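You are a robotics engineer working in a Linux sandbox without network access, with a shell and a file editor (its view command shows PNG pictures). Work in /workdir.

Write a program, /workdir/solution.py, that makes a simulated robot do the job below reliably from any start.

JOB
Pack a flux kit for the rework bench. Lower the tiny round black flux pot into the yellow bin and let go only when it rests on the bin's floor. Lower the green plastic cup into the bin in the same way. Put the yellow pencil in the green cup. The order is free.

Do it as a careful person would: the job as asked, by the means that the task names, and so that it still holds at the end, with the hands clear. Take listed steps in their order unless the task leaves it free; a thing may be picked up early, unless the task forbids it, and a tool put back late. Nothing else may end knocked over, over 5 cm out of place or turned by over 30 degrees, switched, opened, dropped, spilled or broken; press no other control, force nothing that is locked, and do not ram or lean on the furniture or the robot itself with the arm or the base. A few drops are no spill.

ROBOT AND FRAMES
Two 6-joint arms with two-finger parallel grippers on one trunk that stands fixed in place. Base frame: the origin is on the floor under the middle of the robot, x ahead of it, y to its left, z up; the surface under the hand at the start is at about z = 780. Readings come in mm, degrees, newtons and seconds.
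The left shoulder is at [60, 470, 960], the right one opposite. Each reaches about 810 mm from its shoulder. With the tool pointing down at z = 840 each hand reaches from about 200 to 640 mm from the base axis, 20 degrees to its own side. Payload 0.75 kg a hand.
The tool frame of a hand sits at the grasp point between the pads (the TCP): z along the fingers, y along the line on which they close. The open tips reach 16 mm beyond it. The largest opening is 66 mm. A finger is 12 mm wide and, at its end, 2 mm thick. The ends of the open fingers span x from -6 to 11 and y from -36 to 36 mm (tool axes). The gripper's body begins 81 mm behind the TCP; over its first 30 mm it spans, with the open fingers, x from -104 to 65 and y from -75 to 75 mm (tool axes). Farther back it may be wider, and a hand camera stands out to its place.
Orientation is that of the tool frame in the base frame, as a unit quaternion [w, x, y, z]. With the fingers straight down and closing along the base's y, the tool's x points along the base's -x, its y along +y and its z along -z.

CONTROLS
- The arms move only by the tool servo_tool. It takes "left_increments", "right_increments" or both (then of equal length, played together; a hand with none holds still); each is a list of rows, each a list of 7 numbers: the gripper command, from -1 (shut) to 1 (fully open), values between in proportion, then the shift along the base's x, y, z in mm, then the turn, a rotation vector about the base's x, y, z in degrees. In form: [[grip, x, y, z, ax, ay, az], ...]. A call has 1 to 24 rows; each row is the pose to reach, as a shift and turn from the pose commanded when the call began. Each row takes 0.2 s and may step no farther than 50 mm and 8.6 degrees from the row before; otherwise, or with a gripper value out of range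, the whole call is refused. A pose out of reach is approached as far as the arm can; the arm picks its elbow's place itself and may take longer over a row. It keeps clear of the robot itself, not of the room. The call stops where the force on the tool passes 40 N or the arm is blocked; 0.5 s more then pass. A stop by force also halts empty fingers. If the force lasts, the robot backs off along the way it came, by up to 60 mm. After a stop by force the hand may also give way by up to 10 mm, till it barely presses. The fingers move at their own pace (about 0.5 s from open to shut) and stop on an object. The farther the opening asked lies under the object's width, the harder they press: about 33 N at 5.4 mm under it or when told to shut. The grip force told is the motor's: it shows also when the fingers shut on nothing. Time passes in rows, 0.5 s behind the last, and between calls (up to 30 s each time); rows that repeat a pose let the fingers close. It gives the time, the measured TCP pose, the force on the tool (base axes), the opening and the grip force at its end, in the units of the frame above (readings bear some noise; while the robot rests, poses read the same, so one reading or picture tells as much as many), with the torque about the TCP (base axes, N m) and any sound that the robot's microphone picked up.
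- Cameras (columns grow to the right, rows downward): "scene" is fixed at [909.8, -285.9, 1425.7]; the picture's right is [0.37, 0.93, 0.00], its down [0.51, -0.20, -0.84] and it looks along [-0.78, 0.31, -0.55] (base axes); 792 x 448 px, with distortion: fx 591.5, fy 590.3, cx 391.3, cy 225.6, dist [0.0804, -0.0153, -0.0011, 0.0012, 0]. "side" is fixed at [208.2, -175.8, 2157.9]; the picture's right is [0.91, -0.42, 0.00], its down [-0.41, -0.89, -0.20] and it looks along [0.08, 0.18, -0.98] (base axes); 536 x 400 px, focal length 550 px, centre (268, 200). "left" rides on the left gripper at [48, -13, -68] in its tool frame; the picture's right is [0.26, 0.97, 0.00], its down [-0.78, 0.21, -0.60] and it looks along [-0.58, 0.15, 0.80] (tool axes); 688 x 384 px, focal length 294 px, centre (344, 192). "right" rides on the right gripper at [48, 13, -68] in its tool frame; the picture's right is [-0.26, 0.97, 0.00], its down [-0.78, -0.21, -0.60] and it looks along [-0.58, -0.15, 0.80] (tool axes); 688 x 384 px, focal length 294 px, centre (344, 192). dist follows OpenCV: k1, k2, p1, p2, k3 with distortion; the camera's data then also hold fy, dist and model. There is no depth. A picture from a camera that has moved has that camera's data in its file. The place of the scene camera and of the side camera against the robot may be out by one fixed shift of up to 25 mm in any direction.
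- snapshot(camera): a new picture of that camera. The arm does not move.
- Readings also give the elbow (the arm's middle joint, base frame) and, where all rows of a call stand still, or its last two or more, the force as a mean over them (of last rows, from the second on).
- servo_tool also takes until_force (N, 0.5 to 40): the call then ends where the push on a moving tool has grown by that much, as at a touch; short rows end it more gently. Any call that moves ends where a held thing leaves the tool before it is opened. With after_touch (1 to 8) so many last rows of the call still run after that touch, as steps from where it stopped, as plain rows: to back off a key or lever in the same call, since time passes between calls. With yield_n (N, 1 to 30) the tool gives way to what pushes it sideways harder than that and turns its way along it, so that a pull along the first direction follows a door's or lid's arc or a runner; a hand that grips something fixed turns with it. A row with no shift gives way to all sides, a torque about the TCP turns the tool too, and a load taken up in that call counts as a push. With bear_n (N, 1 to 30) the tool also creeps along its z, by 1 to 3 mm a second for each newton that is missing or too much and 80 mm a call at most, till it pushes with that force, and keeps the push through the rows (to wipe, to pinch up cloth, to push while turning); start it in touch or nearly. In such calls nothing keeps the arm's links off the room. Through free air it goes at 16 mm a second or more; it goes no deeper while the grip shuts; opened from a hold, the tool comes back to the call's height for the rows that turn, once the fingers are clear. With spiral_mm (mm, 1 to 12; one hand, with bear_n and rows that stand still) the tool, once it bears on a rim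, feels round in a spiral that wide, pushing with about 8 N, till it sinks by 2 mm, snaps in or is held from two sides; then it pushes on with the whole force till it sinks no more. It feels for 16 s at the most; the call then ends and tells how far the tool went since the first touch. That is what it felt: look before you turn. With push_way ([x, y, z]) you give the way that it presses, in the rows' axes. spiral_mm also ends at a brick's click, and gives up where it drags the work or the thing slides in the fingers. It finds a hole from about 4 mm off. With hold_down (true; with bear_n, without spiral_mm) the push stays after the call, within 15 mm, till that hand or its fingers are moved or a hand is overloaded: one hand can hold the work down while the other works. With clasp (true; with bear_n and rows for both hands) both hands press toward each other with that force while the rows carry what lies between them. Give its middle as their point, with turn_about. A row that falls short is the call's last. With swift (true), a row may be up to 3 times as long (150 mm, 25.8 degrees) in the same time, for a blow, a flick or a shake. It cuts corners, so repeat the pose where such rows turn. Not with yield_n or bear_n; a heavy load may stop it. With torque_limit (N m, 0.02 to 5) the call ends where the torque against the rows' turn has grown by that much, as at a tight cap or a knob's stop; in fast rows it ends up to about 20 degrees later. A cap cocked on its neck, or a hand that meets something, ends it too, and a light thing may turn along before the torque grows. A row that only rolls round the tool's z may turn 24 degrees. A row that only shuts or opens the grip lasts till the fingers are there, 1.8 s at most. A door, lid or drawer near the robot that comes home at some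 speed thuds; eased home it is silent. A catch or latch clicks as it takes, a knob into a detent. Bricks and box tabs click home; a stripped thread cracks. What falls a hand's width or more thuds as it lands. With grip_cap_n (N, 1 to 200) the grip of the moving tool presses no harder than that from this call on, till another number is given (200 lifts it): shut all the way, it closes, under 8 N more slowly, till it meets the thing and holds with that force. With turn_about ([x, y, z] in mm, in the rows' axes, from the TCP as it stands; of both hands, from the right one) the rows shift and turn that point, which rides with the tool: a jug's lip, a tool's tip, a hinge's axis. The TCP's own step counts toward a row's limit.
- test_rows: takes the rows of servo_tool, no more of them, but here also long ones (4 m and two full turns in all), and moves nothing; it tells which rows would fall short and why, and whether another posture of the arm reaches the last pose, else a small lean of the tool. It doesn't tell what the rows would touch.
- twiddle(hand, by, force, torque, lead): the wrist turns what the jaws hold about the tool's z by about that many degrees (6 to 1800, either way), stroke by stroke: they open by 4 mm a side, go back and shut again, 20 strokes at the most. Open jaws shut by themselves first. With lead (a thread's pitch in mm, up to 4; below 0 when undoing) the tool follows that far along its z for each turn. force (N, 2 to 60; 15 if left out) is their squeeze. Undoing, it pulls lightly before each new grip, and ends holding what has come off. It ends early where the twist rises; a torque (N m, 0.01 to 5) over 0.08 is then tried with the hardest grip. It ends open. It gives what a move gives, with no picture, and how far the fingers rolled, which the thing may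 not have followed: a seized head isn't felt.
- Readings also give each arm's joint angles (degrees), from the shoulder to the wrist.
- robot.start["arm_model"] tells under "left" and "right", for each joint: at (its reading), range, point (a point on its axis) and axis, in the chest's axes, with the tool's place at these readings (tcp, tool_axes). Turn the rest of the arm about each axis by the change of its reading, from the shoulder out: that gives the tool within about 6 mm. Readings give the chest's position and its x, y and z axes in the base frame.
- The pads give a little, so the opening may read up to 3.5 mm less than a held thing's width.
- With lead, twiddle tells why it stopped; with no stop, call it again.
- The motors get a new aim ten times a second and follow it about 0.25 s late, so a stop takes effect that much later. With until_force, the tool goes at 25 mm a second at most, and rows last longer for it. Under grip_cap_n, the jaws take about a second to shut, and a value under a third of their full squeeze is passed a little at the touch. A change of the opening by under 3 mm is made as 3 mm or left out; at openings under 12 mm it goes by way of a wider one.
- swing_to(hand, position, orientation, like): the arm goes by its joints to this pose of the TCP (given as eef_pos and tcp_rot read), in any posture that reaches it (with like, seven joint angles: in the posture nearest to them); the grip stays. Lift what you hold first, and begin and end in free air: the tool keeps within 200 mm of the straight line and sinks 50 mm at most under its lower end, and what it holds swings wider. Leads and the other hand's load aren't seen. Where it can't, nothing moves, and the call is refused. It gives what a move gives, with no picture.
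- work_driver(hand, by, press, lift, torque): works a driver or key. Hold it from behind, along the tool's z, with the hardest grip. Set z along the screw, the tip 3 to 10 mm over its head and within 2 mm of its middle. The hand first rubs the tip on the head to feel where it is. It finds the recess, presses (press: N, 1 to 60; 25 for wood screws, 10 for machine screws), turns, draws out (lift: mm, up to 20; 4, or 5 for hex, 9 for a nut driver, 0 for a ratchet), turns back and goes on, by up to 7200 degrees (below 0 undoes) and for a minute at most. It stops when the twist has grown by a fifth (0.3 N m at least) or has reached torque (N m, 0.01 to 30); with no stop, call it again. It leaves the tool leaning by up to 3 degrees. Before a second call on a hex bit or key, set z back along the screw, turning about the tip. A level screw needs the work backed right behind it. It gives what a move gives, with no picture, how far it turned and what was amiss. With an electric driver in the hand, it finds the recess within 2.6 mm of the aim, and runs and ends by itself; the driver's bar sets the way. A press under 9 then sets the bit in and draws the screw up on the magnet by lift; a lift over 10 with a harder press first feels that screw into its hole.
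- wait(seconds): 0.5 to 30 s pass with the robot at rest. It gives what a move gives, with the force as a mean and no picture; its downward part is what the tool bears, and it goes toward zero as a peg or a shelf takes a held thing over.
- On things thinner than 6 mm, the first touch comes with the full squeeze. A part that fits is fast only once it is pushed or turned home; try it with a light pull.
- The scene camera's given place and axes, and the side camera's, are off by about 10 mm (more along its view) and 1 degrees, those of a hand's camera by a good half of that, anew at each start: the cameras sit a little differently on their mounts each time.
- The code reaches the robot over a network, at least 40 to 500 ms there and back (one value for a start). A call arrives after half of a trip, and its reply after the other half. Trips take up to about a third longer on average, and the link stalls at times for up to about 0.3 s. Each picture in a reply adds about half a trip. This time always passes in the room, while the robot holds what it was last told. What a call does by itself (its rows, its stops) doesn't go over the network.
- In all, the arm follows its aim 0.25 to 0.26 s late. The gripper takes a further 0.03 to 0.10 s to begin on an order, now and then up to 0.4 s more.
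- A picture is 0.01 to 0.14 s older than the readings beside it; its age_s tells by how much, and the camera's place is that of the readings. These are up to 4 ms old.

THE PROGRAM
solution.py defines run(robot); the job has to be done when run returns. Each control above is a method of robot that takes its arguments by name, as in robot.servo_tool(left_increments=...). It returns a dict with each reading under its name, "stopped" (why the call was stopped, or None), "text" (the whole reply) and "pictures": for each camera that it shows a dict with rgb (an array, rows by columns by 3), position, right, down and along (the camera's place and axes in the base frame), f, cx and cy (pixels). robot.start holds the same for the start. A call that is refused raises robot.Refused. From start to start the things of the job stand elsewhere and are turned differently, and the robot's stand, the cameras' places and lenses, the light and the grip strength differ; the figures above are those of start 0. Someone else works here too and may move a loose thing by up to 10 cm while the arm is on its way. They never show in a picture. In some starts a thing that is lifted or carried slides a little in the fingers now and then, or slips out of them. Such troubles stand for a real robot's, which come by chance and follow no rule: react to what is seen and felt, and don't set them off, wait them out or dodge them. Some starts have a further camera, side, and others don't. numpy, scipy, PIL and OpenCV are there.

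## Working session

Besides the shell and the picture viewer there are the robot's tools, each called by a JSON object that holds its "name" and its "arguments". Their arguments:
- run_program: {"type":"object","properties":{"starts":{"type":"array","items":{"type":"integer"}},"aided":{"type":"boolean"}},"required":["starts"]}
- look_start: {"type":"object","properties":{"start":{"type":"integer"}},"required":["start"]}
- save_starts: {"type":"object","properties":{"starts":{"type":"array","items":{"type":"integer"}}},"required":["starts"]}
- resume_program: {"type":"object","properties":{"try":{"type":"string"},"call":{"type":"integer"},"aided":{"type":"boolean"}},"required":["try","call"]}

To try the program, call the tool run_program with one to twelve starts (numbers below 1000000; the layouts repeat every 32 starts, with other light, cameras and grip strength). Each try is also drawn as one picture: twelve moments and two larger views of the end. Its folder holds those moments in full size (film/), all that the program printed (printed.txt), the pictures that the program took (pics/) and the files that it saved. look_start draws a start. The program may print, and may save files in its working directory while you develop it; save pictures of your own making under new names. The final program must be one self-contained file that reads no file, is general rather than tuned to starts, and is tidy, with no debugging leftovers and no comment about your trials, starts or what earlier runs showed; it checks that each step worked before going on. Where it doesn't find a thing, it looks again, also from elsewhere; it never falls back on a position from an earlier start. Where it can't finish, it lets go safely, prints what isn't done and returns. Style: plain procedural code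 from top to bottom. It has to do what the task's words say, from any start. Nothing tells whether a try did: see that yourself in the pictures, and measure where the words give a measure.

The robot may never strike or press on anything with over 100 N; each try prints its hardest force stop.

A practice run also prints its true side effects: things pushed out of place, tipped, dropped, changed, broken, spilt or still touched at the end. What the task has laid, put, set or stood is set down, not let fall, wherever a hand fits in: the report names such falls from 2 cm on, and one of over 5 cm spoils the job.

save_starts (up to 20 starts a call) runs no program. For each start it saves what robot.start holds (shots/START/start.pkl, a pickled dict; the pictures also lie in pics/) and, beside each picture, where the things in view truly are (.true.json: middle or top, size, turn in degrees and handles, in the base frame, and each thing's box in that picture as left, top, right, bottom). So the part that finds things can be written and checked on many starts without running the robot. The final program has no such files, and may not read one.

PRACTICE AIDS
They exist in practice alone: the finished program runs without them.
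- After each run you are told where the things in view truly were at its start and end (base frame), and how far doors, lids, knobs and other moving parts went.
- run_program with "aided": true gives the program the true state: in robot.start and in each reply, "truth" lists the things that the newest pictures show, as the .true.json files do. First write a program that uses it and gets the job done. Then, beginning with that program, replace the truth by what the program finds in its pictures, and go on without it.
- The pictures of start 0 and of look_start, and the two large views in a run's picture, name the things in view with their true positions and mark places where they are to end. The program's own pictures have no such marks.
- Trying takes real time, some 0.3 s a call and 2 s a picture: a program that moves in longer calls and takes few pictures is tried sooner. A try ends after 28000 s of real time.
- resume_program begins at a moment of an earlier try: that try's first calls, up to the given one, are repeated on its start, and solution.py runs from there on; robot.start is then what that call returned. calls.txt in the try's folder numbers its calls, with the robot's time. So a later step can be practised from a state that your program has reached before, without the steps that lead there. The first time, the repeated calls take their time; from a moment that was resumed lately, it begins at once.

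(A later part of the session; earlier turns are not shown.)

{"name": "run_program", "arguments": {"starts": [200,201,202,203,204,205,206,207,208,209,210,211]}}

```text
start 200: the program ran to its end; ended at 494 s after 333 calls; force stops 0; side effects: none; picture: runs/029_start200/film.png
truly, at the start (base frame, mm): flux pot middle [388.0, -273.0, 789.0], turned 138.0 degrees; parts bin middle [426.0, -96.0, 843.0], turned 170.0 degrees; plastic cup middle [370.0, 156.0, 833.0], turned 65.0 degrees; pencil middle [480.0, 226.0, 784.0], turned -36.0 degrees
truly, at the end (base frame, mm): flux pot middle [468.0, -108.0, 793.0], turned 8.0 degrees; parts bin middle [426.0, -96.0, 843.0], turned 170.0 degrees; plastic cup middle [445.0, -45.0, 837.0], turned 92.0 degrees; pencil middle [446.0, -46.0, 824.0], turned 62.0 degrees; glue box middle [420.0, -418.0, 789.0], turned -90.0 degrees
truly, parts that move: top gift box lid turns from 0 (shut) to 150 (open) degrees: -0 at the start, -0 to -0 on the way, -0 at the end; middle gift box lid turns from 0 (shut) to 150 (open) degrees: -0 at the start, -0 to -0 on the way, -0 at the end; test jig power switch slides from 0 (shut) to 12 (open) mm: 0 at the start, 0 to 0 on the way, 0 at the end; test jig test button slides from 0 (shut) to 2 (open) mm: -0 at the start, -0 to -0 on the way, -0 at the end; test jig erase button slides from 0 (shut) to 2 (open) mm: -0 at the start, -0 to -0 on the way, -0 at the end; test jig flash button slides from 0 (shut) to 2 (open) mm: -0 at the start, -0 to -0 on the way, -0 at the end; test jig clamp turns from 0 (shut) to 100 (open) degrees: -0 at the start, -0 to -0 on the way, -0 at the end; second part of the stud strap turns from -40 (shut) to 40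 (open) degrees: -0.1 at the start, -0.1 to -0.1 on the way, -0.1 at the end
The flux kit is packed.

start 201: the program ran to its end; ended at 441 s after 268 calls; force stops 0; side effects: none; picture: runs/029_start201/film.png
truly, at the start (base frame, mm): flux pot middle [336.0, -320.0, 789.0], turned -13.0 degrees; parts bin middle [372.0, -111.0, 843.0], turned 19.0 degrees; plastic cup middle [464.0, 248.0, 833.0], turned 65.0 degrees; pencil middle [321.0, 217.0, 784.0], turned -108.0 degrees; glue box middle [370.0, -418.0, 789.0], turned -90.0 degrees
truly, at the end (base frame, mm): flux pot middle [423.0, -107.0, 793.0], turned -123.0 degrees; parts bin middle [372.0, -111.0, 843.0], turned 19.0 degrees; plastic cup middle [373.0, -137.0, 837.0], turned 107.0 degrees; pencil middle [371.0, -136.0, 824.0], turned -100.0 degrees; glue box middle [370.0, -418.0, 789.0], turned -90.0 degrees; circuit board middle [585.0, -455.0, 790.0], turned -55.0 degrees; open watch head middle [585.0, -455.0, 789.0], turned -90.0 degrees; case back middle [580.0, -520.0, 785.0], turned -90.0 degrees; circuit board middle [590.0, -400.0, 790.0], turned -90.0 degrees; smudged case back middle [580.0, -568.0, 785.0], turned -90.0 degrees; open watch head middle [590.0, -400.0, 789.0], turned -90.0 degrees
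truly, parts that move: test jig power switch slides from 0 (shut) to 12 (open) mm: 0 at the start, 0 to 0 on the way, 0 at the end; top gift box lid turns from 0 (shut) to 150 (open) degrees: -0 at the start, -0 to -0 on the way, -0 at the end; middle gift box lid turns from 0 (shut) to 150 (open) degrees: -0 at the start, -0 to -0 on the way, -0 at the end; bottom gift box lid turns from 0 (shut) to 150 (open) degrees: -0 at the start, -0 to -0 on the way, -0 at the end; test jig test button slides from 0 (shut) to 2 (open) mm: -0 at the start, -0 to -0 on the way, -0 at the end; test jig erase button slides from 0 (shut) to 2 (open) mm: -0 at the start, -0 to -0 on the way, -0 at the end; test jig flash button slides from 0 (shut) to 2 (open) mm: -0 at the start, -0 to -0 on the way, -0 at the end; test jig clamp turns from 0 (shut) to 100 (open) degrees: -0 at the start, -0 to -0 on the way, -0 at the end
The flux kit is packed.

start 202: the program ran to its end; ended at 396 s after 271 calls; force stops 0; side effects: none; picture: runs/029_start202/film.png
truly, at the start (base frame, mm): flux pot middle [254.0, -275.0, 789.0], turned -112.0 degrees; parts bin middle [322.0, -91.0, 843.0], turned 75.0 degrees; plastic cup middle [324.0, 89.0, 833.0], turned 96.0 degrees; pencil middle [353.0, 262.0, 784.0], turned -145.0 degrees; glue box middle [320.0, -418.0, 789.0], turned -90.0 degrees; build list middle [560.0, -7.0, 780.0], its own corners [[518.0, 105.0, 780.0], [489.0, -103.0, 780.0], [603.0, -119.0, 780.0], [632.0, 89.0, 780.0]], 100% lying open
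truly, at the end (base frame, mm): flux pot middle [325.0, -138.0, 793.0], turned -7.0 degrees; parts bin middle [322.0, -91.0, 843.0], turned 75.0 degrees; plastic cup middle [379.0, -93.0, 837.0], turned 56.0 degrees; pencil middle [377.0, -91.0, 824.0], turned 27.0 degrees; glue box middle [320.0, -418.0, 789.0], turned -90.0 degrees; test jig power switch middle [545.0, 391.0, 827.0], slid to 0.0 (shut 0.0, open 12.0); circuit board middle [535.0, -455.0, 790.0], turned -55.0 degrees; open watch head middle [535.0, -455.0, 789.0], turned -90.0 degrees; circuit board middle [540.0, -400.0, 790.0], turned -90.0 degrees; open watch head middle [540.0, -400.0, 789.0], turned -90.0 degrees; test jig flash button middle [584.0, 429.0, 821.0], slid to -0.0 (shut 0.0, open 2.0)
truly, parts that move: test jig power switch slides from 0 (shut) to 12 (open) mm: 0 at the start, 0 to 0 on the way, 0 at the end; test jig flash button slides from 0 (shut) to 2 (open) mm: -0 at the start, -0 to -0 on the way, -0 at the end; test jig test button slides from 0 (shut) to 2 (open) mm: -0 at the start, -0 to -0 on the way, -0 at the end; top gift box lid turns from 0 (shut) to 150 (open) degrees: -0 at the start, -0 to -0 on the way, -0 at the end; bottom gift box lid turns from 0 (shut) to 150 (open) degrees: -0 at the start, -0 to -0 on the way, -0 at the end; middle gift box lid turns from 0 (shut) to 150 (open) degrees: -0 at the start, -0 to -0 on the way, -0 at the end; test jig erase button slides from 0 (shut) to 2 (open) mm: -0 at the start, -0 to -0 on the way, -0 at the end; test jig clamp turns from 0 (shut) to 100 (open) degrees: -0 at the start, -0 to -0 on the way, -0 at the end
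The flux kit is packed.

start 203: the program ran to its end; ended at 496 s after 349 calls; force stops 0; side effects: none; picture: runs/029_start203/film.png
truly, at the start (base frame, mm): flux pot middle [244.0, -286.0, 789.0], turned 100.0 degrees; parts bin middle [331.0, -31.0, 843.0], turned -83.0 degrees; plastic cup middle [351.0, 143.0, 833.0], turned 64.0 degrees; pencil middle [453.0, 235.0, 784.0], turned 42.0 degrees; test jig power switch middle [545.0, 391.0, 827.0], slid to 0.0 (shut 0.0, open 12.0); test jig erase button middle [584.0, 341.0, 821.0], slid to -0.0 (shut 0.0, open 2.0); test jig test button middle [584.0, 385.0, 821.0], slid to -0.0 (shut 0.0, open 2.0); build list middle [560.0, -7.0, 780.0], its own corners [[518.0, 105.0, 780.0], [489.0, -103.0, 780.0], [603.0, -119.0, 780.0], [632.0, 89.0, 780.0]], 100% lying open; glue box middle [320.0, -418.0, 789.0], turned -90.0 degrees
truly, at the end (base frame, mm): flux pot middle [340.0, -72.0, 793.0], turned -117.0 degrees; parts bin middle [331.0, -31.0, 843.0], turned -83.0 degrees; plastic cup middle [278.0, -51.0, 837.0], turned 71.0 degrees; pencil middle [282.0, -39.0, 830.0], turned -107.0 degrees; glue box middle [320.0, -418.0, 789.0], turned -90.0 degrees; test jig power switch middle [545.0, 391.0, 827.0], slid to 0.0 (shut 0.0, open 12.0); circuit board middle [535.0, -455.0, 790.0], turned -55.0 degrees; open watch head middle [535.0, -455.0, 789.0], turned -90.0 degrees; case back middle [530.0, -520.0, 785.0], turned -90.0 degrees; circuit board middle [540.0, -400.0, 790.0], turned -90.0 degrees; open watch head middle [540.0, -400.0, 789.0], turned -90.0 degrees; smudged case back middle [530.0, -568.0, 785.0], turned -90.0 degrees; test jig flash button middle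 [584.0, 429.0, 821.0], slid to -0.0 (shut 0.0, open 2.0)
truly, parts that move: test jig power switch slides from 0 (shut) to 12 (open) mm: 0 at the start, 0 to 0 on the way, 0 at the end; test jig erase button slides from 0 (shut) to 2 (open) mm: -0 at the start, -0 to -0 on the way, -0 at the end; test jig test button slides from 0 (shut) to 2 (open) mm: -0 at the start, -0 to -0 on the way, -0 at the end; test jig flash button slides from 0 (shut) to 2 (open) mm: -0 at the start, -0 to -0 on the way, -0 at the end; top gift box lid turns from 0 (shut) to 150 (open) degrees: -0 at the start, -0 to -0 on the way, -0 at the end; middle gift box lid turns from 0 (shut) to 150 (open) degrees: -0 at the start, -0 to -0 on the way, -0 at the end; bottom gift box lid turns from 0 (shut) to 150 (open) degrees: -0 at the start, -0 to -0 on the way, -0 at the end; first part of the holed strap turns from -40 (shut) to 40 (open) degrees: 0.3 at the start, 0.3 to 0.3 on the way, 0.3 at the end
The flux kit is packed.

start 204: the program ran to its end; ended at 493 s after 339 calls; force stops 0; side effects: none; picture: runs/029_start204/film.png
truly, at the start (base frame, mm): flux pot middle [320.0, -328.0, 789.0], turned -160.0 degrees; parts bin middle [365.0, -145.0, 843.0], turned 90.0 degrees; plastic cup middle [444.0, 151.0, 833.0], turned 106.0 degrees; pencil middle [386.0, 266.0, 784.0], turned -168.0 degrees; glue box middle [370.0, -418.0, 789.0], turned -90.0 degrees
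truly, at the end (base frame, mm): flux pot middle [381.0, -183.0, 793.0], turned -34.0 degrees; parts bin middle [365.0, -145.0, 843.0], turned 90.0 degrees; plastic cup middle [320.0, -161.0, 837.0], turned -103.0 degrees; pencil middle [309.0, -157.0, 829.0], turned 151.0 degrees; glue box middle [370.0, -418.0, 789.0], turned -90.0 degrees
truly, parts that move: top gift box lid turns from 0 (shut) to 150 (open) degrees: -0 at the start, -0 to -0 on the way, -0 at the end; test jig power switch slides from 0 (shut) to 12 (open) mm: 0 at the start, 0 to 0 on the way, 0 at the end; middle gift box lid turns from 0 (shut) to 150 (open) degrees: -0 at the start, -0 to -0 on the way, -0 at the end; bottom gift box lid turns from 0 (shut) to 150 (open) degrees: -0 at the start, -0 to -0 on the way, -0 at the end; test jig test button slides from 0 (shut) to 2 (open) mm: -0 at the start, -0 to -0 on the way, -0 at the end; test jig erase button slides from 0 (shut) to 2 (open) mm: -0 at the start, -0 to -0 on the way, -0 at the end; test jig flash button slides from 0 (shut) to 2 (open) mm: -0 at the start, -0 to -0 on the way, -0 at the end; test jig clamp turns from 0 (shut) to 100 (open) degrees: -0 at the start, -0 to -0 on the way, -0 at the end
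The flux kit is packed.

start 205: the program ran to its end; ended at 408 s after 271 calls; force stops 0; side effects: none; picture: runs/029_start205/film.png
truly, at the start (base frame, mm): flux pot middle [307.0, -377.0, 789.0], turned 42.0 degrees; parts bin middle [396.0, -128.0, 843.0], turned 37.0 degrees; plastic cup middle [312.0, 181.0, 833.0], turned 136.0 degrees; pencil middle [385.0, 290.0, 784.0], turned -163.0 degrees; glue box middle [370.0, -418.0, 789.0], turned -90.0 degrees
truly, at the end (base frame, mm): flux pot middle [440.0, -113.0, 793.0], turned -46.0 degrees; parts bin middle [396.0, -128.0, 843.0], turned 37.0 degrees; plastic cup middle [437.0, -167.0, 837.0], turned 71.0 degrees; pencil middle [437.0, -169.0, 824.0], turned 152.0 degrees; glue box middle [370.0, -418.0, 789.0], turned -90.0 degrees; test jig power switch middle [595.0, 391.0, 827.0], slid to 0.0 (shut 0.0, open 12.0)
truly, parts that move: test jig power switch slides from 0 (shut) to 12 (open) mm: 0 at the start, 0 to 0 on the way, 0 at the end; top gift box lid turns from 0 (shut) to 150 (open) degrees: -0 at the start, -0 to -0 on the way, -0 at the end; middle gift box lid turns from 0 (shut) to 150 (open) degrees: -0 at the start, -0 to -0 on the way, -0 at the end; bottom gift box lid turns from 0 (shut) to 150 (open) degrees: -0 at the start, -0 to -0 on the way, -0 at the end; test jig test button slides from 0 (shut) to 2 (open) mm: -0 at the start, -0 to -0 on the way, -0 at the end; test jig flash button slides from 0 (shut) to 2 (open) mm: -0 at the start, -0 to -0 on the way, -0 at the end; test jig clamp turns from 0 (shut) to 100 (open) degrees: -0 at the start, -0 to -0 on the way, -0 at the end; test jig erase button slides from 0 (shut) to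 2 (open) mm: -0 at the start, -0 to -0 on the way, -0 at the end
The flux kit is packed.

start 206: the program ran to its end; ended at 389 s after 273 calls; force stops 0; side effects: none; picture: runs/029_start206/film.png
truly, at the start (base frame, mm): flux pot middle [458.0, -173.0, 789.0], turned 33.0 degrees; parts bin middle [366.0, -17.0, 843.0], turned -93.0 degrees; plastic cup middle [392.0, 157.0, 833.0], turned -68.0 degrees; pencil middle [420.0, 385.0, 784.0], turned 99.0 degrees
truly, at the end (base frame, mm): flux pot middle [347.0, -53.0, 793.0], turned -151.0 degrees; parts bin middle [366.0, -17.0, 843.0], turned -93.0 degrees; plastic cup middle [400.0, -14.0, 837.0], turned 5.0 degrees; pencil middle [398.0, -15.0, 824.0], turned -52.0 degrees; glue box middle [370.0, -418.0, 789.0], turned -90.0 degrees
truly, parts that move: test jig power switch slides from 0 (shut) to 12 (open) mm: 0 at the start, 0 to 0 on the way, 0 at the end; bottom gift box lid turns from 0 (shut) to 150 (open) degrees: -0 at the start, -0 to -0 on the way, -0 at the end; top gift box lid turns from 0 (shut) to 150 (open) degrees: -0 at the start, -0 to -0 on the way, -0 at the end; test jig test button slides from 0 (shut) to 2 (open) mm: -0 at the start, -0 to -0 on the way, -0 at the end; test jig erase button slides from 0 (shut) to 2 (open) mm: -0 at the start, -0 to -0 on the way, -0 at the end; test jig flash button slides from 0 (shut) to 2 (open) mm: -0 at the start, -0 to -0 on the way, -0 at the end; test jig clamp turns from 0 (shut) to 100 (open) degrees: -0 at the start, -0 to -0 on the way, -0 at the end; charger power switch slides from 0 (shut) to 12 (open) mm: 0 at the start, 0 to 0 on the way, 0 at the end
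The flux kit is packed.

start 207: the program ran to its end; ended at 550 s after 341 calls; force stops 0; side effects: none; picture: runs/029_start207/film.png
truly, at the start (base frame, mm): flux pot middle [454.0, -287.0, 789.0], turned 96.0 degrees; parts bin middle [383.0, -145.0, 843.0], turned -95.0 degrees; plastic cup middle [346.0, 133.0, 833.0], turned 130.0 degrees; pencil middle [482.0, 117.0, 784.0], turned -2.0 degrees
truly, at the end (base frame, mm): flux pot middle [384.0, -186.0, 793.0], turned -110.0 degrees; parts bin middle [383.0, -145.0, 843.0], turned -95.0 degrees; plastic cup middle [420.0, -135.0, 837.0], turned 61.0 degrees; pencil middle [420.0, -136.0, 824.0], turned 140.0 degrees; glue box middle [370.0, -418.0, 789.0], turned -90.0 degrees; test jig power switch middle [595.0, 391.0, 827.0], slid to 0.0 (shut 0.0, open 12.0)
truly, parts that move: test jig power switch slides from 0 (shut) to 12 (open) mm: 0 at the start, 0 to 0 on the way, 0 at the end; top gift box lid turns from 0 (shut) to 150 (open) degrees: -0 at the start, -0 to -0 on the way, -0 at the end; middle gift box lid turns from 0 (shut) to 150 (open) degrees: -0 at the start, -0 to -0 on the way, -0 at the end; bottom gift box lid turns from 0 (shut) to 150 (open) degrees: -0 at the start, -0 to -0 on the way, -0 at the end; test jig test button slides from 0 (shut) to 2 (open) mm: -0 at the start, -0 to -0 on the way, -0 at the end; test jig erase button slides from 0 (shut) to 2 (open) mm: -0 at the start, -0 to -0 on the way, -0 at the end; test jig flash button slides from 0 (shut) to 2 (open) mm: -0 at the start, -0 to -0 on the way, -0 at the end; test jig clamp turns from 0 (shut) to 100 (open) degrees: -0 at the start, -0 to -0 on the way, -0 at the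 end
The flux kit is packed.

start 208: the program ran to its end; ended at 406 s after 271 calls; force stops 0; side effects: none; picture: runs/029_start208/film.png
truly, at the start (base frame, mm): flux pot middle [312.0, -285.0, 789.0], turned 177.0 degrees; parts bin middle [414.0, 4.0, 843.0], turned -2.0 degrees; plastic cup middle [311.0, 192.0, 833.0], turned -64.0 degrees; pencil middle [399.0, 229.0, 784.0], turned 121.0 degrees; glue box middle [370.0, -368.0, 789.0], turned -90.0 degrees
truly, at the end (base frame, mm): flux pot middle [455.0, -13.0, 793.0], turned 26.0 degrees; parts bin middle [414.0, 4.0, 843.0], turned -2.0 degrees; plastic cup middle [407.0, -49.0, 837.0], turned -139.0 degrees; pencil middle [402.0, -47.0, 826.0], turned 105.0 degrees; glue box middle [370.0, -368.0, 789.0], turned -90.0 degrees; test jig power switch middle [595.0, 441.0, 827.0], slid to 0.0 (shut 0.0, open 12.0)
truly, parts that move: test jig power switch slides from 0 (shut) to 12 (open) mm: 0 at the start, 0 to 0 on the way, 0 at the end; top gift box lid turns from 0 (shut) to 150 (open) degrees: -0 at the start, -0 to -0 on the way, -0 at the end; bottom gift box lid turns from 0 (shut) to 150 (open) degrees: -0 at the start, -0 to -0 on the way, -0 at the end; test jig erase button slides from 0 (shut) to 2 (open) mm: -0 at the start, -0 to -0 on the way, -0 at the end; test jig test button slides from 0 (shut) to 2 (open) mm: -0 at the start, -0 to -0 on the way, -0 at the end; test jig flash button slides from 0 (shut) to 2 (open) mm: -0 at the start, -0 to -0 on the way, -0 at the end; test jig clamp turns from 0 (shut) to 100 (open) degrees: -0 at the start, -0 to -0 on the way, -0 at the end; first part of the stud strap turns from -40 (shut)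 to 40 (open) degrees: -0.3 at the start, -0.3 to -0.3 on the way, -0.3 at the end
The flux kit is packed.

start 209: the program ran to its end; ended at 460 s after 331 calls; force stops 0; side effects: none; picture: runs/029_start209/film.png
truly, at the start (base frame, mm): flux pot middle [457.0, -254.0, 789.0], turned 146.0 degrees; parts bin middle [329.0, -33.0, 843.0], turned -51.0 degrees; plastic cup middle [391.0, 160.0, 833.0], turned -60.0 degrees; pencil middle [263.0, 311.0, 784.0], turned 149.0 degrees; test jig erase button middle [584.0, 391.0, 821.0], slid to -0.0 (shut 0.0, open 2.0); glue box middle [320.0, -368.0, 789.0], turned -90.0 degrees; test jig test button middle [584.0, 435.0, 821.0], slid to -0.0 (shut 0.0, open 2.0); build list middle [560.0, 43.0, 780.0], its own corners [[518.0, 155.0, 780.0], [489.0, -53.0, 780.0], [603.0, -69.0, 780.0], [632.0, 139.0, 780.0]], 100% lying open; test jig flash button middle [584.0, 479.0, 821.0], slid to -0.0 (shut 0.0, open 2.0); test jig middle [615.0, 435.0, 809.0], turned -90.0 degrees
truly, at the end (base frame, mm): flux pot middle [342.0, -79.0, 793.0], turned -15.0 degrees; parts bin middle [329.0, -33.0, 843.0], turned -51.0 degrees; plastic cup middle [281.0, -65.0, 837.0], turned -65.0 degrees; pencil middle [281.0, -65.0, 824.0], turned -141.0 degrees; glue box middle [320.0, -368.0, 789.0], turned -90.0 degrees; case back middle [530.0, -470.0, 785.0], turned -90.0 degrees; smudged case back middle [530.0, -518.0, 785.0], turned -90.0 degrees; circuit board middle [535.0, -405.0, 790.0], turned -55.0 degrees; open watch head middle [535.0, -405.0, 789.0], turned -90.0 degrees; circuit board middle [540.0, -350.0, 790.0], turned -90.0 degrees; open watch head middle [540.0, -350.0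, 789.0], turned -90.0 degrees
truly, parts that move: test jig erase button slides from 0 (shut) to 2 (open) mm: -0 at the start, -0 to -0 on the way, -0 at the end; test jig test button slides from 0 (shut) to 2 (open) mm: -0 at the start, -0 to -0 on the way, -0 at the end; test jig flash button slides from 0 (shut) to 2 (open) mm: -0 at the start, -0 to -0 on the way, -0 at the end; test jig power switch slides from 0 (shut) to 12 (open) mm: 0 at the start, 0 to 0 on the way, 0 at the end; top gift box lid turns from 0 (shut) to 150 (open) degrees: -0 at the start, -0 to -0 on the way, -0 at the end; middle gift box lid turns from 0 (shut) to 150 (open) degrees: -0 at the start, -0 to -0 on the way, -0 at the end; bottom gift box lid turns from 0 (shut) to 150 (open) degrees: -0 at the start, -0 to -0 on the way, -0 at the end; test jig clamp turns from 0 (shut) to 100 (open) degrees: -0 at the start, -0 to -0 on the way, -0 at the end
The flux kit is packed.

start 210: the program ran to its end; ended at 561 s after 336 calls; force stops 0; side effects: none; picture: runs/029_start210/film.png
truly, at the start (base frame, mm): flux pot middle [508.0, -249.0, 789.0], turned 160.0 degrees; parts bin middle [439.0, -76.0, 843.0], turned -176.0 degrees; plastic cup middle [399.0, 235.0, 833.0], turned 17.0 degrees; pencil middle [549.0, 168.0, 784.0], turned -121.0 degrees; glue box middle [420.0, -418.0, 789.0], turned -90.0 degrees; press ram middle [680.0, -865.0, 883.0], slid to 0.0 (shut 0.0, open 42.0); smudged case back middle [630.0, -568.0, 785.0], turned -90.0 degrees; press lever middle [710.0, -901.0, 984.0], turned to -0.0 degrees (shut 0.0, open 90.0); case back middle [630.0, -520.0, 785.0], turned -90.0 degrees
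truly, at the end (base frame, mm): flux pot middle [485.0, -78.0, 793.0], turned 73.0 degrees; parts bin middle [438.0, -77.0, 843.0], turned -176.0 degrees; plastic cup middle [438.0, -106.0, 837.0], turned 56.0 degrees; pencil middle [437.0, -109.0, 824.0], turned 144.0 degrees; glue box middle [420.0, -418.0, 789.0], turned -90.0 degrees
truly, parts that move: press ram slides from 0 (shut) to 42 (open) mm: 0 at the start, 0 to 0 on the way, 0 at the end; press lever turns from 0 (shut) to 90 (open) degrees: -0 at the start, -0 to -0 on the way, -0 at the end; top gift box lid turns from 0 (shut) to 150 (open) degrees: -0 at the start, -0 to -0 on the way, -0 at the end; middle gift box lid turns from 0 (shut) to 150 (open) degrees: -0 at the start, -0 to -0 on the way, -0 at the end; test jig test button slides from 0 (shut) to 2 (open) mm: -0 at the start, -0 to -0 on the way, -0 at the end; test jig erase button slides from 0 (shut) to 2 (open) mm: -0 at the start, -0 to -0 on the way, -0 at the end; test jig flash button slides from 0 (shut) to 2 (open) mm: -0 at the start, -0 to -0 on the way, -0 at the end; test jig clamp turns from 0 (shut) to 100 (open) degrees: -0 at the start, -0 to -0 on the way, -0 at the end
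The flux kit is packed.

start 211: the program ran to its end; ended at 438 s after 297 calls; force stops 0; side effects: none; picture: runs/029_start211/film.png
truly, at the start (base frame, mm): flux pot middle [418.0, -333.0, 789.0], turned 103.0 degrees; parts bin middle [332.0, -119.0, 843.0], turned 174.0 degrees; plastic cup middle [396.0, 87.0, 833.0], turned -2.0 degrees; pencil middle [397.0, 297.0, 784.0], turned -171.0 degrees
truly, at the end (base frame, mm): flux pot middle [371.0, -127.0, 793.0], turned -29.0 degrees; parts bin middle [332.0, -119.0, 843.0], turned 174.0 degrees; plastic cup middle [343.0, -64.0, 837.0], turned 72.0 degrees; pencil middle [356.0, -57.0, 831.0], turned 11.0 degrees; glue box middle [370.0, -418.0, 789.0], turned -90.0 degrees
truly, parts that move: top gift box lid turns from 0 (shut) to 150 (open) degrees: -0 at the start, -0 to -0 on the way, -0 at the end; test jig power switch slides from 0 (shut) to 12 (open) mm: 0 at the start, 0 to 0 on the way, 0 at the end; middle gift box lid turns from 0 (shut) to 150 (open) degrees: -0 at the start, -0 to -0 on the way, -0 at the end; bottom gift box lid turns from 0 (shut) to 150 (open) degrees: -0 at the start, -0 to -0 on the way, -0 at the end; test jig test button slides from 0 (shut) to 2 (open) mm: -0 at the start, -0 to -0 on the way, -0 at the end; test jig erase button slides from 0 (shut) to 2 (open) mm: -0 at the start, -0 to -0 on the way, -0 at the end; test jig flash button slides from 0 (shut) to 2 (open) mm: -0 at the start, -0 to -0 on the way, -0 at the end; test jig clamp turns from 0 (shut) to 100 (open) degrees: -0 at the start, -0 to -0 on the way, -0 at the end
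The flux kit is packed.
```

View /workdir/runs/029_start211/film.png

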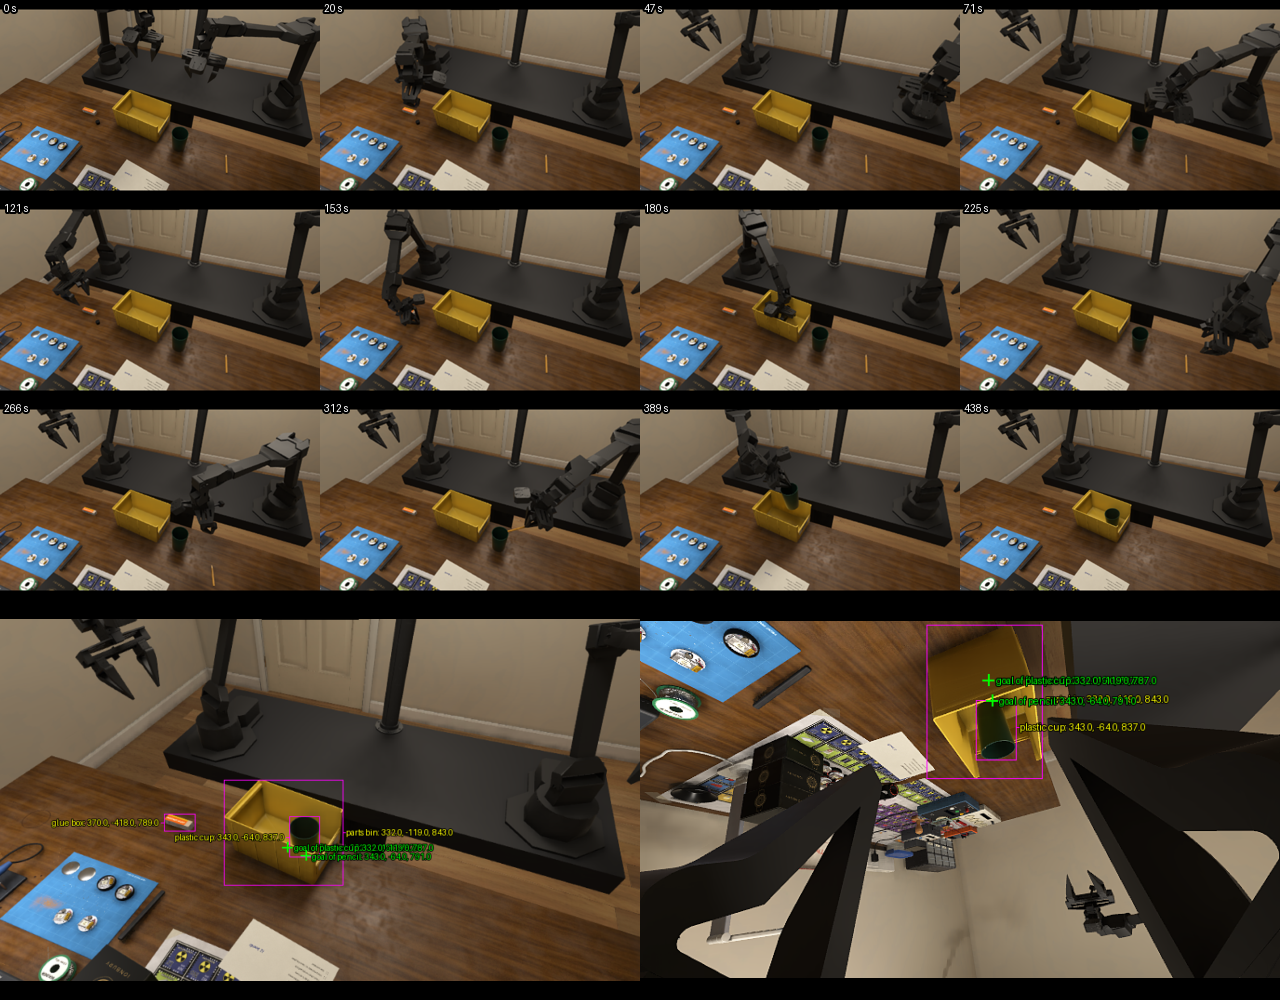

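```bash
cd /workdir && ls runs/029_start211 && sed -n '200,206p' runs/029_start211/calls.txt | cut -c1-250; grep -i -H "stop\|left the tool\|thud\|refus" runs/029_*/calls.txt | cut -c1-220 | head -20
```

```text
calls.txt
film
film.png
pics
printed.txt
solution.py
200 324.4 s servo_tool
201 325.5 s servo_tool
202 326.5 s servo_tool
203 327.6 s wait
204 327.7 s snapshot
205 328.9 s wait
206 329.0 s snapshot
```

```bash
cd /workdir; ls runs | sed 's/_start.*//' | uniq -c | tr '\n' ' '; for f in runs/0[012]*_start*/solution.py; do echo "$(echo $f | cut -c6-8) $(grep -h '^SQUEEZE' $f | cut -c1-60)"; done | uniq
```

```text
      1 002       2 003       1 004       1 005      10 006       2 007       8 008       1 009       4 010      12 011      12 012       1 013       1 014       1 015       8 016       3 017       3 018       2 019      12 020      12 021      12 022      12 023      12 024       4 025      12 026      12 027       4 028      12 029 002 
003 
004 
005 
006 
007 
008 
009 
010 
011 
012 
013 
014 
015 
016 
017 
018 SQUEEZE = {"pot": 200, "pencil": 12, "cup": 200}       # cap
019 SQUEEZE = {"pot": 200, "pencil": 12, "cup": 200}       # cap
020 SQUEEZE = {"pot": 200, "pencil": 12, "cup": 200}       # cap
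021 SQUEEZE = {"pot": 200, "pencil": 12, "cup": 200}       # cap
022 SQUEEZE = {"pot": 200, "pencil": 12, "cup": 200}       # cap
023 SQUEEZE = {"pot": 200, "pencil": 12, "cup": 200}       # cap
024 SQUEEZE = {"pot": 200, "pencil": 12, "cup": 200}       # cap
025 SQUEEZE = {"pot": 200, "pencil": 12, "cup": 200}       # cap
026 SQUEEZE = {"pot": 200, "pencil": 12, "cup": 200}       # cap
027 SQUEEZE = {"pot": 200, "pencil": 12, "cup": 200}       # cap
028 SQUEEZE = {"pot": 200, "pencil": 12, "cup": 200}       # cap
029 SQUEEZE = {"pot": 200, "pencil": 12, "cup": 200}       # cap
```

```bash
cd /workdir && cat exptail3.py | head -70; ls runs | grep -E '^01[3-9]' | tr '\n' ' '; for r in runs/01[3-7]_*; do echo "== $r"; head -c 500 $r/printed.txt; done 2>/dev/null | head -90
```

```text
def _truth(name):
    T=state['reply'].get('truth') or [];T=T['things'] if isinstance(T,dict) else T
    p=[t for t in T if t['name'].split()[-1]==name]
    return p[0] if p else None
_lower=lower;_inj=[]
def lower(hand,rotation,position,height):
    ok=_lower(hand,rotation,position,height)
    key=(arms[hand]['holds'],height)
    if state.get('inject') and key in(('pot',60),('cup',60),('pencil',108)) and key not in _inj:
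        _inj.append(key);old=world['bin'].copy();world['bin']=old+np.array([[25,-45,0,12],[-30,35,0,0],[20,50,0,-20]][len(_inj)-1])
        if in_bin('pot') or arms[hand]['holds']!='pot': world['pot'][:3]=placed(local(world['pot'][:3],old),world['bin'])
        print('injected',key)
    return ok
_job=_run
def _run(robot):
    state.update(robot=robot, reply=robot.start, surveys=0, blocked=[], put=set())
    arms.update({hand: read_arm(robot.start, hand) for hand in HANDS})
    paper=np.array(_truth('list')['centre'])
    get_bearings()
    keep=state['clutter'];state['clutter']=[(top,np.full(im.shape,200.0)) for top,im in keep]
    home=world['pencil'].copy()
    for spot in (paper[:2]+[-5,60],paper[:2]+[-55,75],home[:2]):
        ok=locate('pencil');print('pencil located',ok,world['pencil'].round(),_truth('pencil') and _truth('pencil')['centre'])
        if not ok and _truth('pencil'): world['pencil'][:2]=_truth('pencil')['centre'][:2]
        flip,pitch=combinations([0,180],[-15,0,15])
        takes=pencil_pinch(world['pencil'][3]+flip,pitch,world['pencil'][:3]+0*pitch[:,None])
        sc=rate_poses('left',*takes,OPEN['pencil']);k=np.argmax(sc-abs(pitch+15));pick=(sc[k],takes[0][k],takes[1][k])
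        ways=np.arange(0,360,15)
        lays=pencil_pinch(ways,pitch[k],np.r_[spot,TABLE]+0*ways[:,None]);lay=best_of('left',*lays,rate_poses('left',*lays,OPEN['pencil']))
        print(pick[0],lay[0])
        if np.isfinite(lay[0]) and not(take('left','pencil',pick) and set_down('left',lambda:lay)): give_up('left',lambda:pick)
    home=world['pot'].copy()
    for spot in ([555,-300],):
        ok=locate('pot');print('pot located',ok,world['pot'].round(),_truth('pot') and _truth('pot')['centre'])
        poses=pot_pinch(np.arange(0,360,5),-22,np.r_[spot,TABLE])
        plan=best_of('right',*poses,rate_poses('right',*poses,OPEN['pot']))
        pick=plan_pot_pick('right',-22)
        if np.isfinite(plan[0]) and not(take('right','pot',pick) and set_down('right',lambda:plan)): give_up('right',lambda:pick)
    state['clutter']=keep;state['inject']=True
    for n,s in (('pot',pack_pot),('pencil',pack_pencil),('cup',pack_cup)): print(n,pack(n,s))
013_start17 014_start17 015_start17 016_start17 016_start18 016_start33 016_start35 016_start36 016_start38 016_start5 016_start9 017_start17 017_start35 017_start38 018_start17 018_start32 018_start42 019_start49 019_start64 == runs/013_start17
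close 257.7 [266.9, 309.8, 795.9] gap 6.1 25.8 [263.0, 311.0, 784.0] 2 [781.0, 788.0] None
up 258.6 [264.3, 311.9, 796.6] gap 6.1 26.0 [259.0, 313.0, 785.0] 2 [781.0, 789.0] None
up 259.6 [263.2, 312.7, 801.0] gap 6.1 25.9 [258.0, 314.0, 789.0] 2 [785.0, 794.0] None
up 260.7 [262.6, 313.2, 804.8] gap 6.1 26.4 [257.0, 315.0, 793.0] 2 [789.0, 798.0] None
up 262.4 [261.8, 313.7, 809.6] gap 0.0 20.0 [349.0, 399.0, 784.0] 180 [780.0, 787.0] stopped in row 1 (left hand): the held thing left the tool; == runs/014_start17
close 257.9 [266.5, 310.1, 796.0] gap 6.3 21.6 [262.0, 311.0, 784.0] 0 [781.0, 787.0] None
up 258.9 [263.7, 312.3, 796.4] gap 6.3 21.8 [259.0, 314.0, 784.0] 1 [780.0, 789.0] None
up 259.8 [262.7, 313.1, 800.3] gap 6.3 21.7 [258.0, 314.0, 788.0] 1 [784.0, 793.0] None
up 260.8 [262.4, 313.4, 804.4] gap 6.3 22.2 [257.0, 315.0, 793.0] 1 [788.0, 797.0] None
up 261.8 [261.9, 313.7, 809.0] gap 6.3 21.4 [257.0, 315.0, 797.0] 2 [793.0, 801.0] None
up 262.7 [262.0, 313.8, 814.0] gap 6.3 21.6 [257.0, 315.0== runs/015_start17
gap5 257.5 gap 6.3 21.3 [262.0, 311.0, 784.0] 1 [781.0, 788.0] None
gap4 260.4 gap 6.3 22.2 [262.0, 311.0, 784.0] 0 [780.0, 787.0] None
gap3 263.6 gap 6.3 23.5 [262.0, 312.0, 784.0] 0 [781.0, 787.0] None
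gap2 266.4 gap 6.3 22.4 [262.0, 311.0, 784.0] 0 [780.0, 787.0] None
cap5 from 14 270.6 gap 6.9 6.1 [262.0, 311.0, 784.0] 1 [780.0, 787.0] None
  later 272.5 gap 6.9 6.5 [262.0, 311.0, 784.0] 1 [780.0, 787.0] None
cap9 from 14 275.5 gap 6.3 21.3 [262.0, 311.0, 784.0] 1 [780.0, 787.0] None
  later== runs/016_start17
0 cap 200 pitch 0 OK [267. 307.] (6.1, 26.2, ([265.0, 314.0, 947.0], 3, [943.0, 952.0])) (6.1, ([268.0, 311.0, 944.0], 3, [938.0, 949.0])) ([265.0, 311.0, 784.0], 0, [780.0, 787.0]) 
1 cap 7 pitch 0 missed [268. 306.] (33.0, 0.1, ([333.0, 361.0, 784.0], 0, [780.0, 787.0])) (33.0, ([333.0, 361.0, 784.0], 0, [780.0, 787.0])) ([333.0, 361.0, 784.0], 0, [780.0, 787.0]) ([333.0, 361.0, 784.0], 0, [780.0, 787.0])
2 cap 200 pitch 40 OK [338. 356.] (6.1, 25.9, ([333.0, 362.0, 944.0], 2, [939.0, 949.0]))== runs/016_start18
0 cap 7 pitch 0 missed [545. 172.] (35.1, 0.1, ([599.0, 168.0, 784.0], 0, [780.0, 787.0])) (35.1, ([599.0, 168.0, 784.0], 0, [780.0, 787.0])) ([599.0, 168.0, 784.0], 0, [780.0, 787.0]) ([599.0, 168.0, 784.0], 0, [780.0, 787.0])
1 cap 200 pitch 16 OK [597. 172.] (5.5, 32.7, ([594.0, 171.0, 966.0], 15, [962.0, 970.0])) (5.5, ([590.0, 170.0, 966.0], 14, [962.0, 971.0])) ([597.0, 171.0, 784.0], 0, [780.0, 787.0]) 
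2 cap 7 pitch 16 missed [593. 174.] (34.0, 0.1, ([598.0, 169.0, 784.0], 60, [779.0, 78== runs/016_start33
0 cap 7 pitch 50 OK [361. 289.] (6.7, 12.2, ([356.0, 288.0, 946.0], 1, [943.0, 950.0])) (6.7, ([361.0, 283.0, 944.0], 1, [940.0, 948.0])) ([355.0, 288.0, 784.0], 0, [780.0, 787.0]) 
1 cap 200 pitch 50 OK [361. 289.] (6.1, 25.2, ([357.0, 287.0, 946.0], 2, [943.0, 950.0])) (6.1, ([363.0, 282.0, 946.0], 2, [942.0, 949.0])) ([355.0, 286.0, 784.0], 0, [780.0, 787.0]) 
2 cap 7 pitch 50 OK [361. 287.] (6.7, 7.6, ([356.0, 287.0, 947.0], 1, [943.0, 950.0])) (6.7, ([360.0, 282.0, 947.0], 1, [943.0, 951.0]== runs/016_start35
0 cap 7 pitch 50 OK [298. 348.] (6.5, 14.9, ([301.0, 351.0, 949.0], 1, [945.0, 953.0])) (6.5, ([309.0, 347.0, 955.0], 1, [952.0, 959.0])) ([303.0, 350.0, 784.0], 0, [780.0, 787.0]) 
1 cap 200 pitch 50 OK [298. 349.] (5.9, 23.5, ([305.0, 350.0, 950.0], 1, [946.0, 953.0])) (5.9, ([310.0, 347.0, 952.0], 0, [948.0, 955.0])) ([301.0, 348.0, 784.0], 0, [780.0, 787.0]) 
2 cap 7 pitch 50 OK [296. 346.] (6.5, 4.9, ([303.0, 349.0, 947.0], 18, [943.0, 952.0])) (6.5, ([311.0, 345.0, 953.0], 19, [948.0, 958.== runs/016_start36
0 cap 200 pitch 45 missed [371. 307.] (34.0, 0.1, ([448.0, 256.0, 784.0], 0, [780.0, 787.0])) (34.0, ([448.0, 256.0, 784.0], 0, [780.0, 787.0])) ([448.0, 256.0, 784.0], 0, [780.0, 787.0]) ([448.0, 256.0, 784.0], 0, [780.0, 787.0])
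1 cap 7 pitch 50 OK [451. 257.] (6.5, 18.8, ([451.0, 258.0, 945.0], 1, [941.0, 949.0])) (6.5, ([456.0, 254.0, 943.0], 1, [940.0, 947.0])) ([445.0, 257.0, 784.0], 0, [780.0, 787.0]) 
2 cap 200 pitch 50 OK [446. 258.] (6.2, 23.8, ([445.0, 256.0, 946.0], 1, [943.0, 950.0]== runs/016_start38
0 cap 200 pitch 17 OK [248. 332.] (5.5, 25.4, ([247.0, 334.0, 951.0], 20, [945.0, 957.0])) (5.5, ([251.0, 331.0, 949.0], 20, [943.0, 956.0])) ([251.0, 331.0, 784.0], 0, [780.0, 787.0]) 
1 cap 7 pitch 15 OK [249. 333.] (6.4, 16.3, ([249.0, 333.0, 950.0], 1, [945.0, 954.0])) (6.4, ([253.0, 331.0, 947.0], 2, [943.0, 952.0])) ([250.0, 331.0, 784.0], 0, [780.0, 787.0]) 
2 cap 200 pitch 17 OK [249. 332.] (5.5, 26.1, ([247.0, 331.0, 950.0], 21, [945.0, 956.0])) (5.5, ([252.0, 328.0, 949.0], 20, [943.0,== runs/016_start5
0 cap 7 pitch 40 OK [258. 320.] (6.3, 25.3, ([255.0, 325.0, 946.0], 6, [940.0, 951.0])) (6.3, ([258.0, 322.0, 941.0], 7, [935.0, 948.0])) ([256.0, 324.0, 784.0], 0, [780.0, 787.0]) 
1 cap 200 pitch 40 OK [258. 318.] (6.1, 33.0, ([257.0, 327.0, 948.0], 1, [944.0, 953.0])) (6.1, ([260.0, 322.0, 942.0], 3, [937.0, 948.0])) ([258.0, 322.0, 784.0], 0, [780.0, 787.0]) 
2 cap 7 pitch 40 OK [261. 317.] (6.5, 11.4, ([259.0, 323.0, 947.0], 2, [942.0, 951.0])) (6.1, ([259.0, 322.0, 943.0], 29, [936.0, 951.== runs/016_start9
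0 cap 200 pitch 50 OK [319. 218.] (6.3, 21.5, ([321.0, 217.0, 947.0], 2, [943.0, 951.0])) (6.3, ([329.0, 212.0, 943.0], 3, [940.0, 947.0])) ([318.0, 218.0, 784.0], 0, [780.0, 787.0]) 
1 cap 7 pitch 50 OK [316. 218.] (6.7, 10.9, ([318.0, 219.0, 947.0], 1, [943.0, 950.0])) (6.7, ([324.0, 214.0, 944.0], 2, [940.0, 947.0])) ([318.0, 217.0, 784.0], 0, [780.0, 787.0]) 
2 cap 200 pitch 50 OK [316. 218.] (6.3, 21.2, ([318.0, 217.0, 947.0], 3, [944.0, 951.0])) (6.3, ([325.0, 213.0, 944.0], 4, [941.0, 948== runs/017_start17
pot OK(14,1,19.1)(14,3,19.1) OK(16,1,19.1)(17,1,19.1) OK(18,2,19.1)(18,3,19.1) OK(17,0,19.1)(17,2,19.1) OK(14,2,19.1)(15,4,19.1) OK(15,1,19.1)(14,3,19.1) OK(16,2,19.1)(11,3,19.1) OK(16,2,19.1)(16,3,19.1) OK(15,1,19.1)(15,3,19.1) OK(17,1,19.1)(17,3,19.1) OK(18,2,19.1)(17,4,19.1) OK(21,2,19.1)(21,4,19.1)
cup OK(45,2,2.2)(46,5,1.9) OK(43,5,2.2)(43,4,2.2) OK(48,7,1.9)(48,7,1.9) OK(43,5,2.2)(44,4,2.2) OK(45,4,2.2)(46,3,2.2) OK(44,4,2.4)(44,3,2.2) OK(45,2,3.1)(47,4,2.7) OK(44,5,2.2)(45,5,2.2) OK(45,3,== runs/017_start35
pot OK(18,2,18.9)(18,2,19.2) OK(17,2,19.2)(17,3,19.2) missed(66,0,45.9)(66,0,45.9){'name':'fluxpot','centre':[321.0,-387.0,789.0],'size':[21.0,21.0,18.0],'yaw':161.0,'tilt':0,'foot_top_z':[780.0,798.0]} OK(16,2,18.9)(16,3,19.2) OK(15,2,18.9)(15,3,18.9) OK(17,2,19.2)(16,3,19.2) OK(16,2,19.2)(16,3,19.2) OK(15,3,18.9)(15,4,18.9) OK(16,2,19.2)(16,3,19.2) OK(16,2,19.2)(17,4,19.2) OK(17,2,18.9)(17,3,18.9) OK(17,2,19.2)(17,3,19.2)
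cup OK(44,4,3.0)(45,3,3.0) OK(43,2,3.0)(44,2,2.7) OK(45,2,2.7)(46,1,2.7)== runs/017_start38
pot OK(17,2,18.9)(17,4,18.9) OK(17,2,19.1)(18,4,19.1) OK(17,1,18.9)(17,3,19.1) OK(16,2,18.9)(17,2,19.1) OK(17,2,18.9)(17,3,18.9) OK(17,1,18.9)(17,3,18.9) OK(18,2,18.9)(17,4,18.9) OK(18,2,18.9)(21,4,18.9) OK(16,2,19.1)(15,3,19.1) OK(17,2,18.9)(16,3,18.9) OK(17,1,19.1)(17,2,19.1) OK(18,1,19.1)(17,2,19.1)
cup OK(48,1,2.6)(47,7,2.0) OK(47,6,2.0)(48,9,2.0) OK(46,1,2.6)(46,2,2.6) OK(46,1,2.6)(46,2,2.6) OK(45,2,2.4)(46,3,2.4) OK(45,2,2.4)(46,2,2.2) OK(46,3,2.4)(47,2,2.2) OK(46,3,2.2)(48,5,2.0) OK(45,2,
```

```bash
cd /workdir && grep -l "slips.pkl" *.py; cat $(grep -l "slips.pkl" *.py | head -1) | head -40
```

```text
t74.py
from dev import *
from multiprocessing import Pool
def job(run):
    try: L=pickle.load(open(run+'/log.pkl','rb'));E=pickle.load(open(run+'/end.pkl','rb'))
    except Exception: return []
    arms.update(E['arms']);N=E['notes'];out=[]
    for n in N:
        if n['f']!='take': continue
        hand,name=n['a'][:2]
        g=[m for m in N if m['f']=='set_gap' and n['c0']<=m['c0']<n.get('c1',0) and m['a'][1]==0]
        if not g: continue
        k=g[0]['c1']-1;d=L[k][2];state['reply']=d;R,p=tool_pose(hand)
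        full={'pot':'flux pot','pencil':'pencil','cup':'plastic cup'}[name]
        def tr(d):
            T=d.get('truth') or [];T=T['things'] if isinstance(T,dict) else T
            return next((t for t in T if t['name']==full),None)
        t=tr(d);lost=None
        for j in range(k+1,len(L)):
            nm,kw,e=L[j]
            if isinstance(e,str) or nm!='servo_tool' or hand+'_increments' not in kw: continue
            if kw[hand+'_increments'][0][0]>-1: break
            if e[hand+'_finger_gap']<0.5:
                state['reply']=e;t2=tr(e) or tr(L[j+1][2]);lost=(j-k,round(e['time']-d['time'],1),int(tool_pose(hand)[1][2]-p[2]),t2 and np.array(t2['centre']).astype(int).tolist());break
        out.append(dict(run=run.split('/')[-1],name=name,k=k,gap=d[hand+'_finger_gap'],force=d[hand+'_grasp_force'],pitch=ang(R)[1],lost=lost,c=t and np.array(t['centre']).astype(int).tolist(),
                        tip=round((p+finger_corners(6,1)@R.T)[:,2].min()-TABLE,1)))
    return out
with Pool(2) as p: R=sum(p.map(job,sorted(glob.glob('/workdir/runs/01[1-9]_*')+glob.glob('/workdir/runs/02*_*')),1),[])
pickle.dump(R,open('slips.pkl','wb'))
for name in('pot','cup','pencil'):
    S=[r for r in R if r['name']==name and r['gap']>0.6];print(name,len(S),'lost',sum(r['lost'] is not None for r in S),'missed',sum(r['name']==name and r['gap']<=0.6 for r in R))
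for r in R:
    if r['lost'] and r['gap']>0.6: print(*r.values())
S=[r for r in R if r['name']=='pencil' and r['gap']>0.6 and not r['lost']]
for k in('gap','force','tip'): print(k,np.percentile([r[k] for r in S],[0,10,50,90,100]))
```

```bash
cd /workdir && python t74.py
```

```text
pot 110 lost 0 missed 2
cup 111 lost 0 missed 0
pencil 164 lost 16 missed 2
012_start17 pencil 147 6.1 26.0 1 (1, 2.1, 60, [270, 332, 784]) [263, 311, 784] 0.6
012_start35 pencil 151 5.9 23.5 -50 (2, 5.7, 201, [282, 295, 784]) [301, 351, 784] 0.1
012_start35 pencil 190 6.2 24.6 1 (1, 2.4, 163, [289, 305, 907]) [281, 296, 784] -0.6
012_start38 pencil 203 6.2 25.9 -50 (1, 2.2, 80, [345, 284, 784]) [338, 313, 784] 2.8
019_start64 pencil 423 6.3 28.3 0 (1, 2.4, 99, [298, 239, 784]) [280, 297, 784] -0.4
020_start40 pencil 188 6.2 25.7 1 (2, 3.7, 173, [474, 218, 910]) [479, 225, 784] 0.4
020_start47 pencil 159 6.2 27.0 1 (10, 15.4, 57, [431, 118, 784]) [482, 119, 784] 1.8
020_start51 pencil 159 6.2 19.1 -50 (1, 2.3, 93, [388, 253, 784]) [397, 297, 784] 1.9
022_start100 pencil 359 6.4 12.7 -50 (1, 3.2, 159, [390, 427, 784]) [427, 341, 784] 1.5
023_start101 pencil 188 6.3 26.1 0 (6, 11.5, 123, [352, 262, 784]) [268, 265, 784] 1.1
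026_start53 pencil 174 6.2 25.7 0 (2, 4.8, 166, [174, 237, 10]) [330, 178, 784] 0.4
026_start56 pencil 158 6.7 10.8 -50 (1, 2.1, 73, [368, 307, 784]) [359, 318, 784] 1.4
026_start60 pencil 224 6.5 21.9 -50 (1, 3.0, 155, [479, 239, 784]) [460, 343, 784] 1.2
026_start60 pencil 268 6.5 12.5 -50 (1, 2.6, 105, [458, 212, 784]) [480, 238, 784] 1.2
027_start85 pencil 167 6.2 22.4 0 (2, 5.7, 42, [506, 262, 784]) [349, 265, 784] 1.3
028_start1 pencil 248 6.5 14.1 -50 (1, 2.1, 88, [402, 291, 784]) [356, 288, 784] 1.8
gap [5.7  6.07 6.2  6.5  6.8 ]
force [ 9.2  13.78 24.55 32.4  33.5 ]
tip [-1.3   0.2   1.4   2.43  3.3 ]
```

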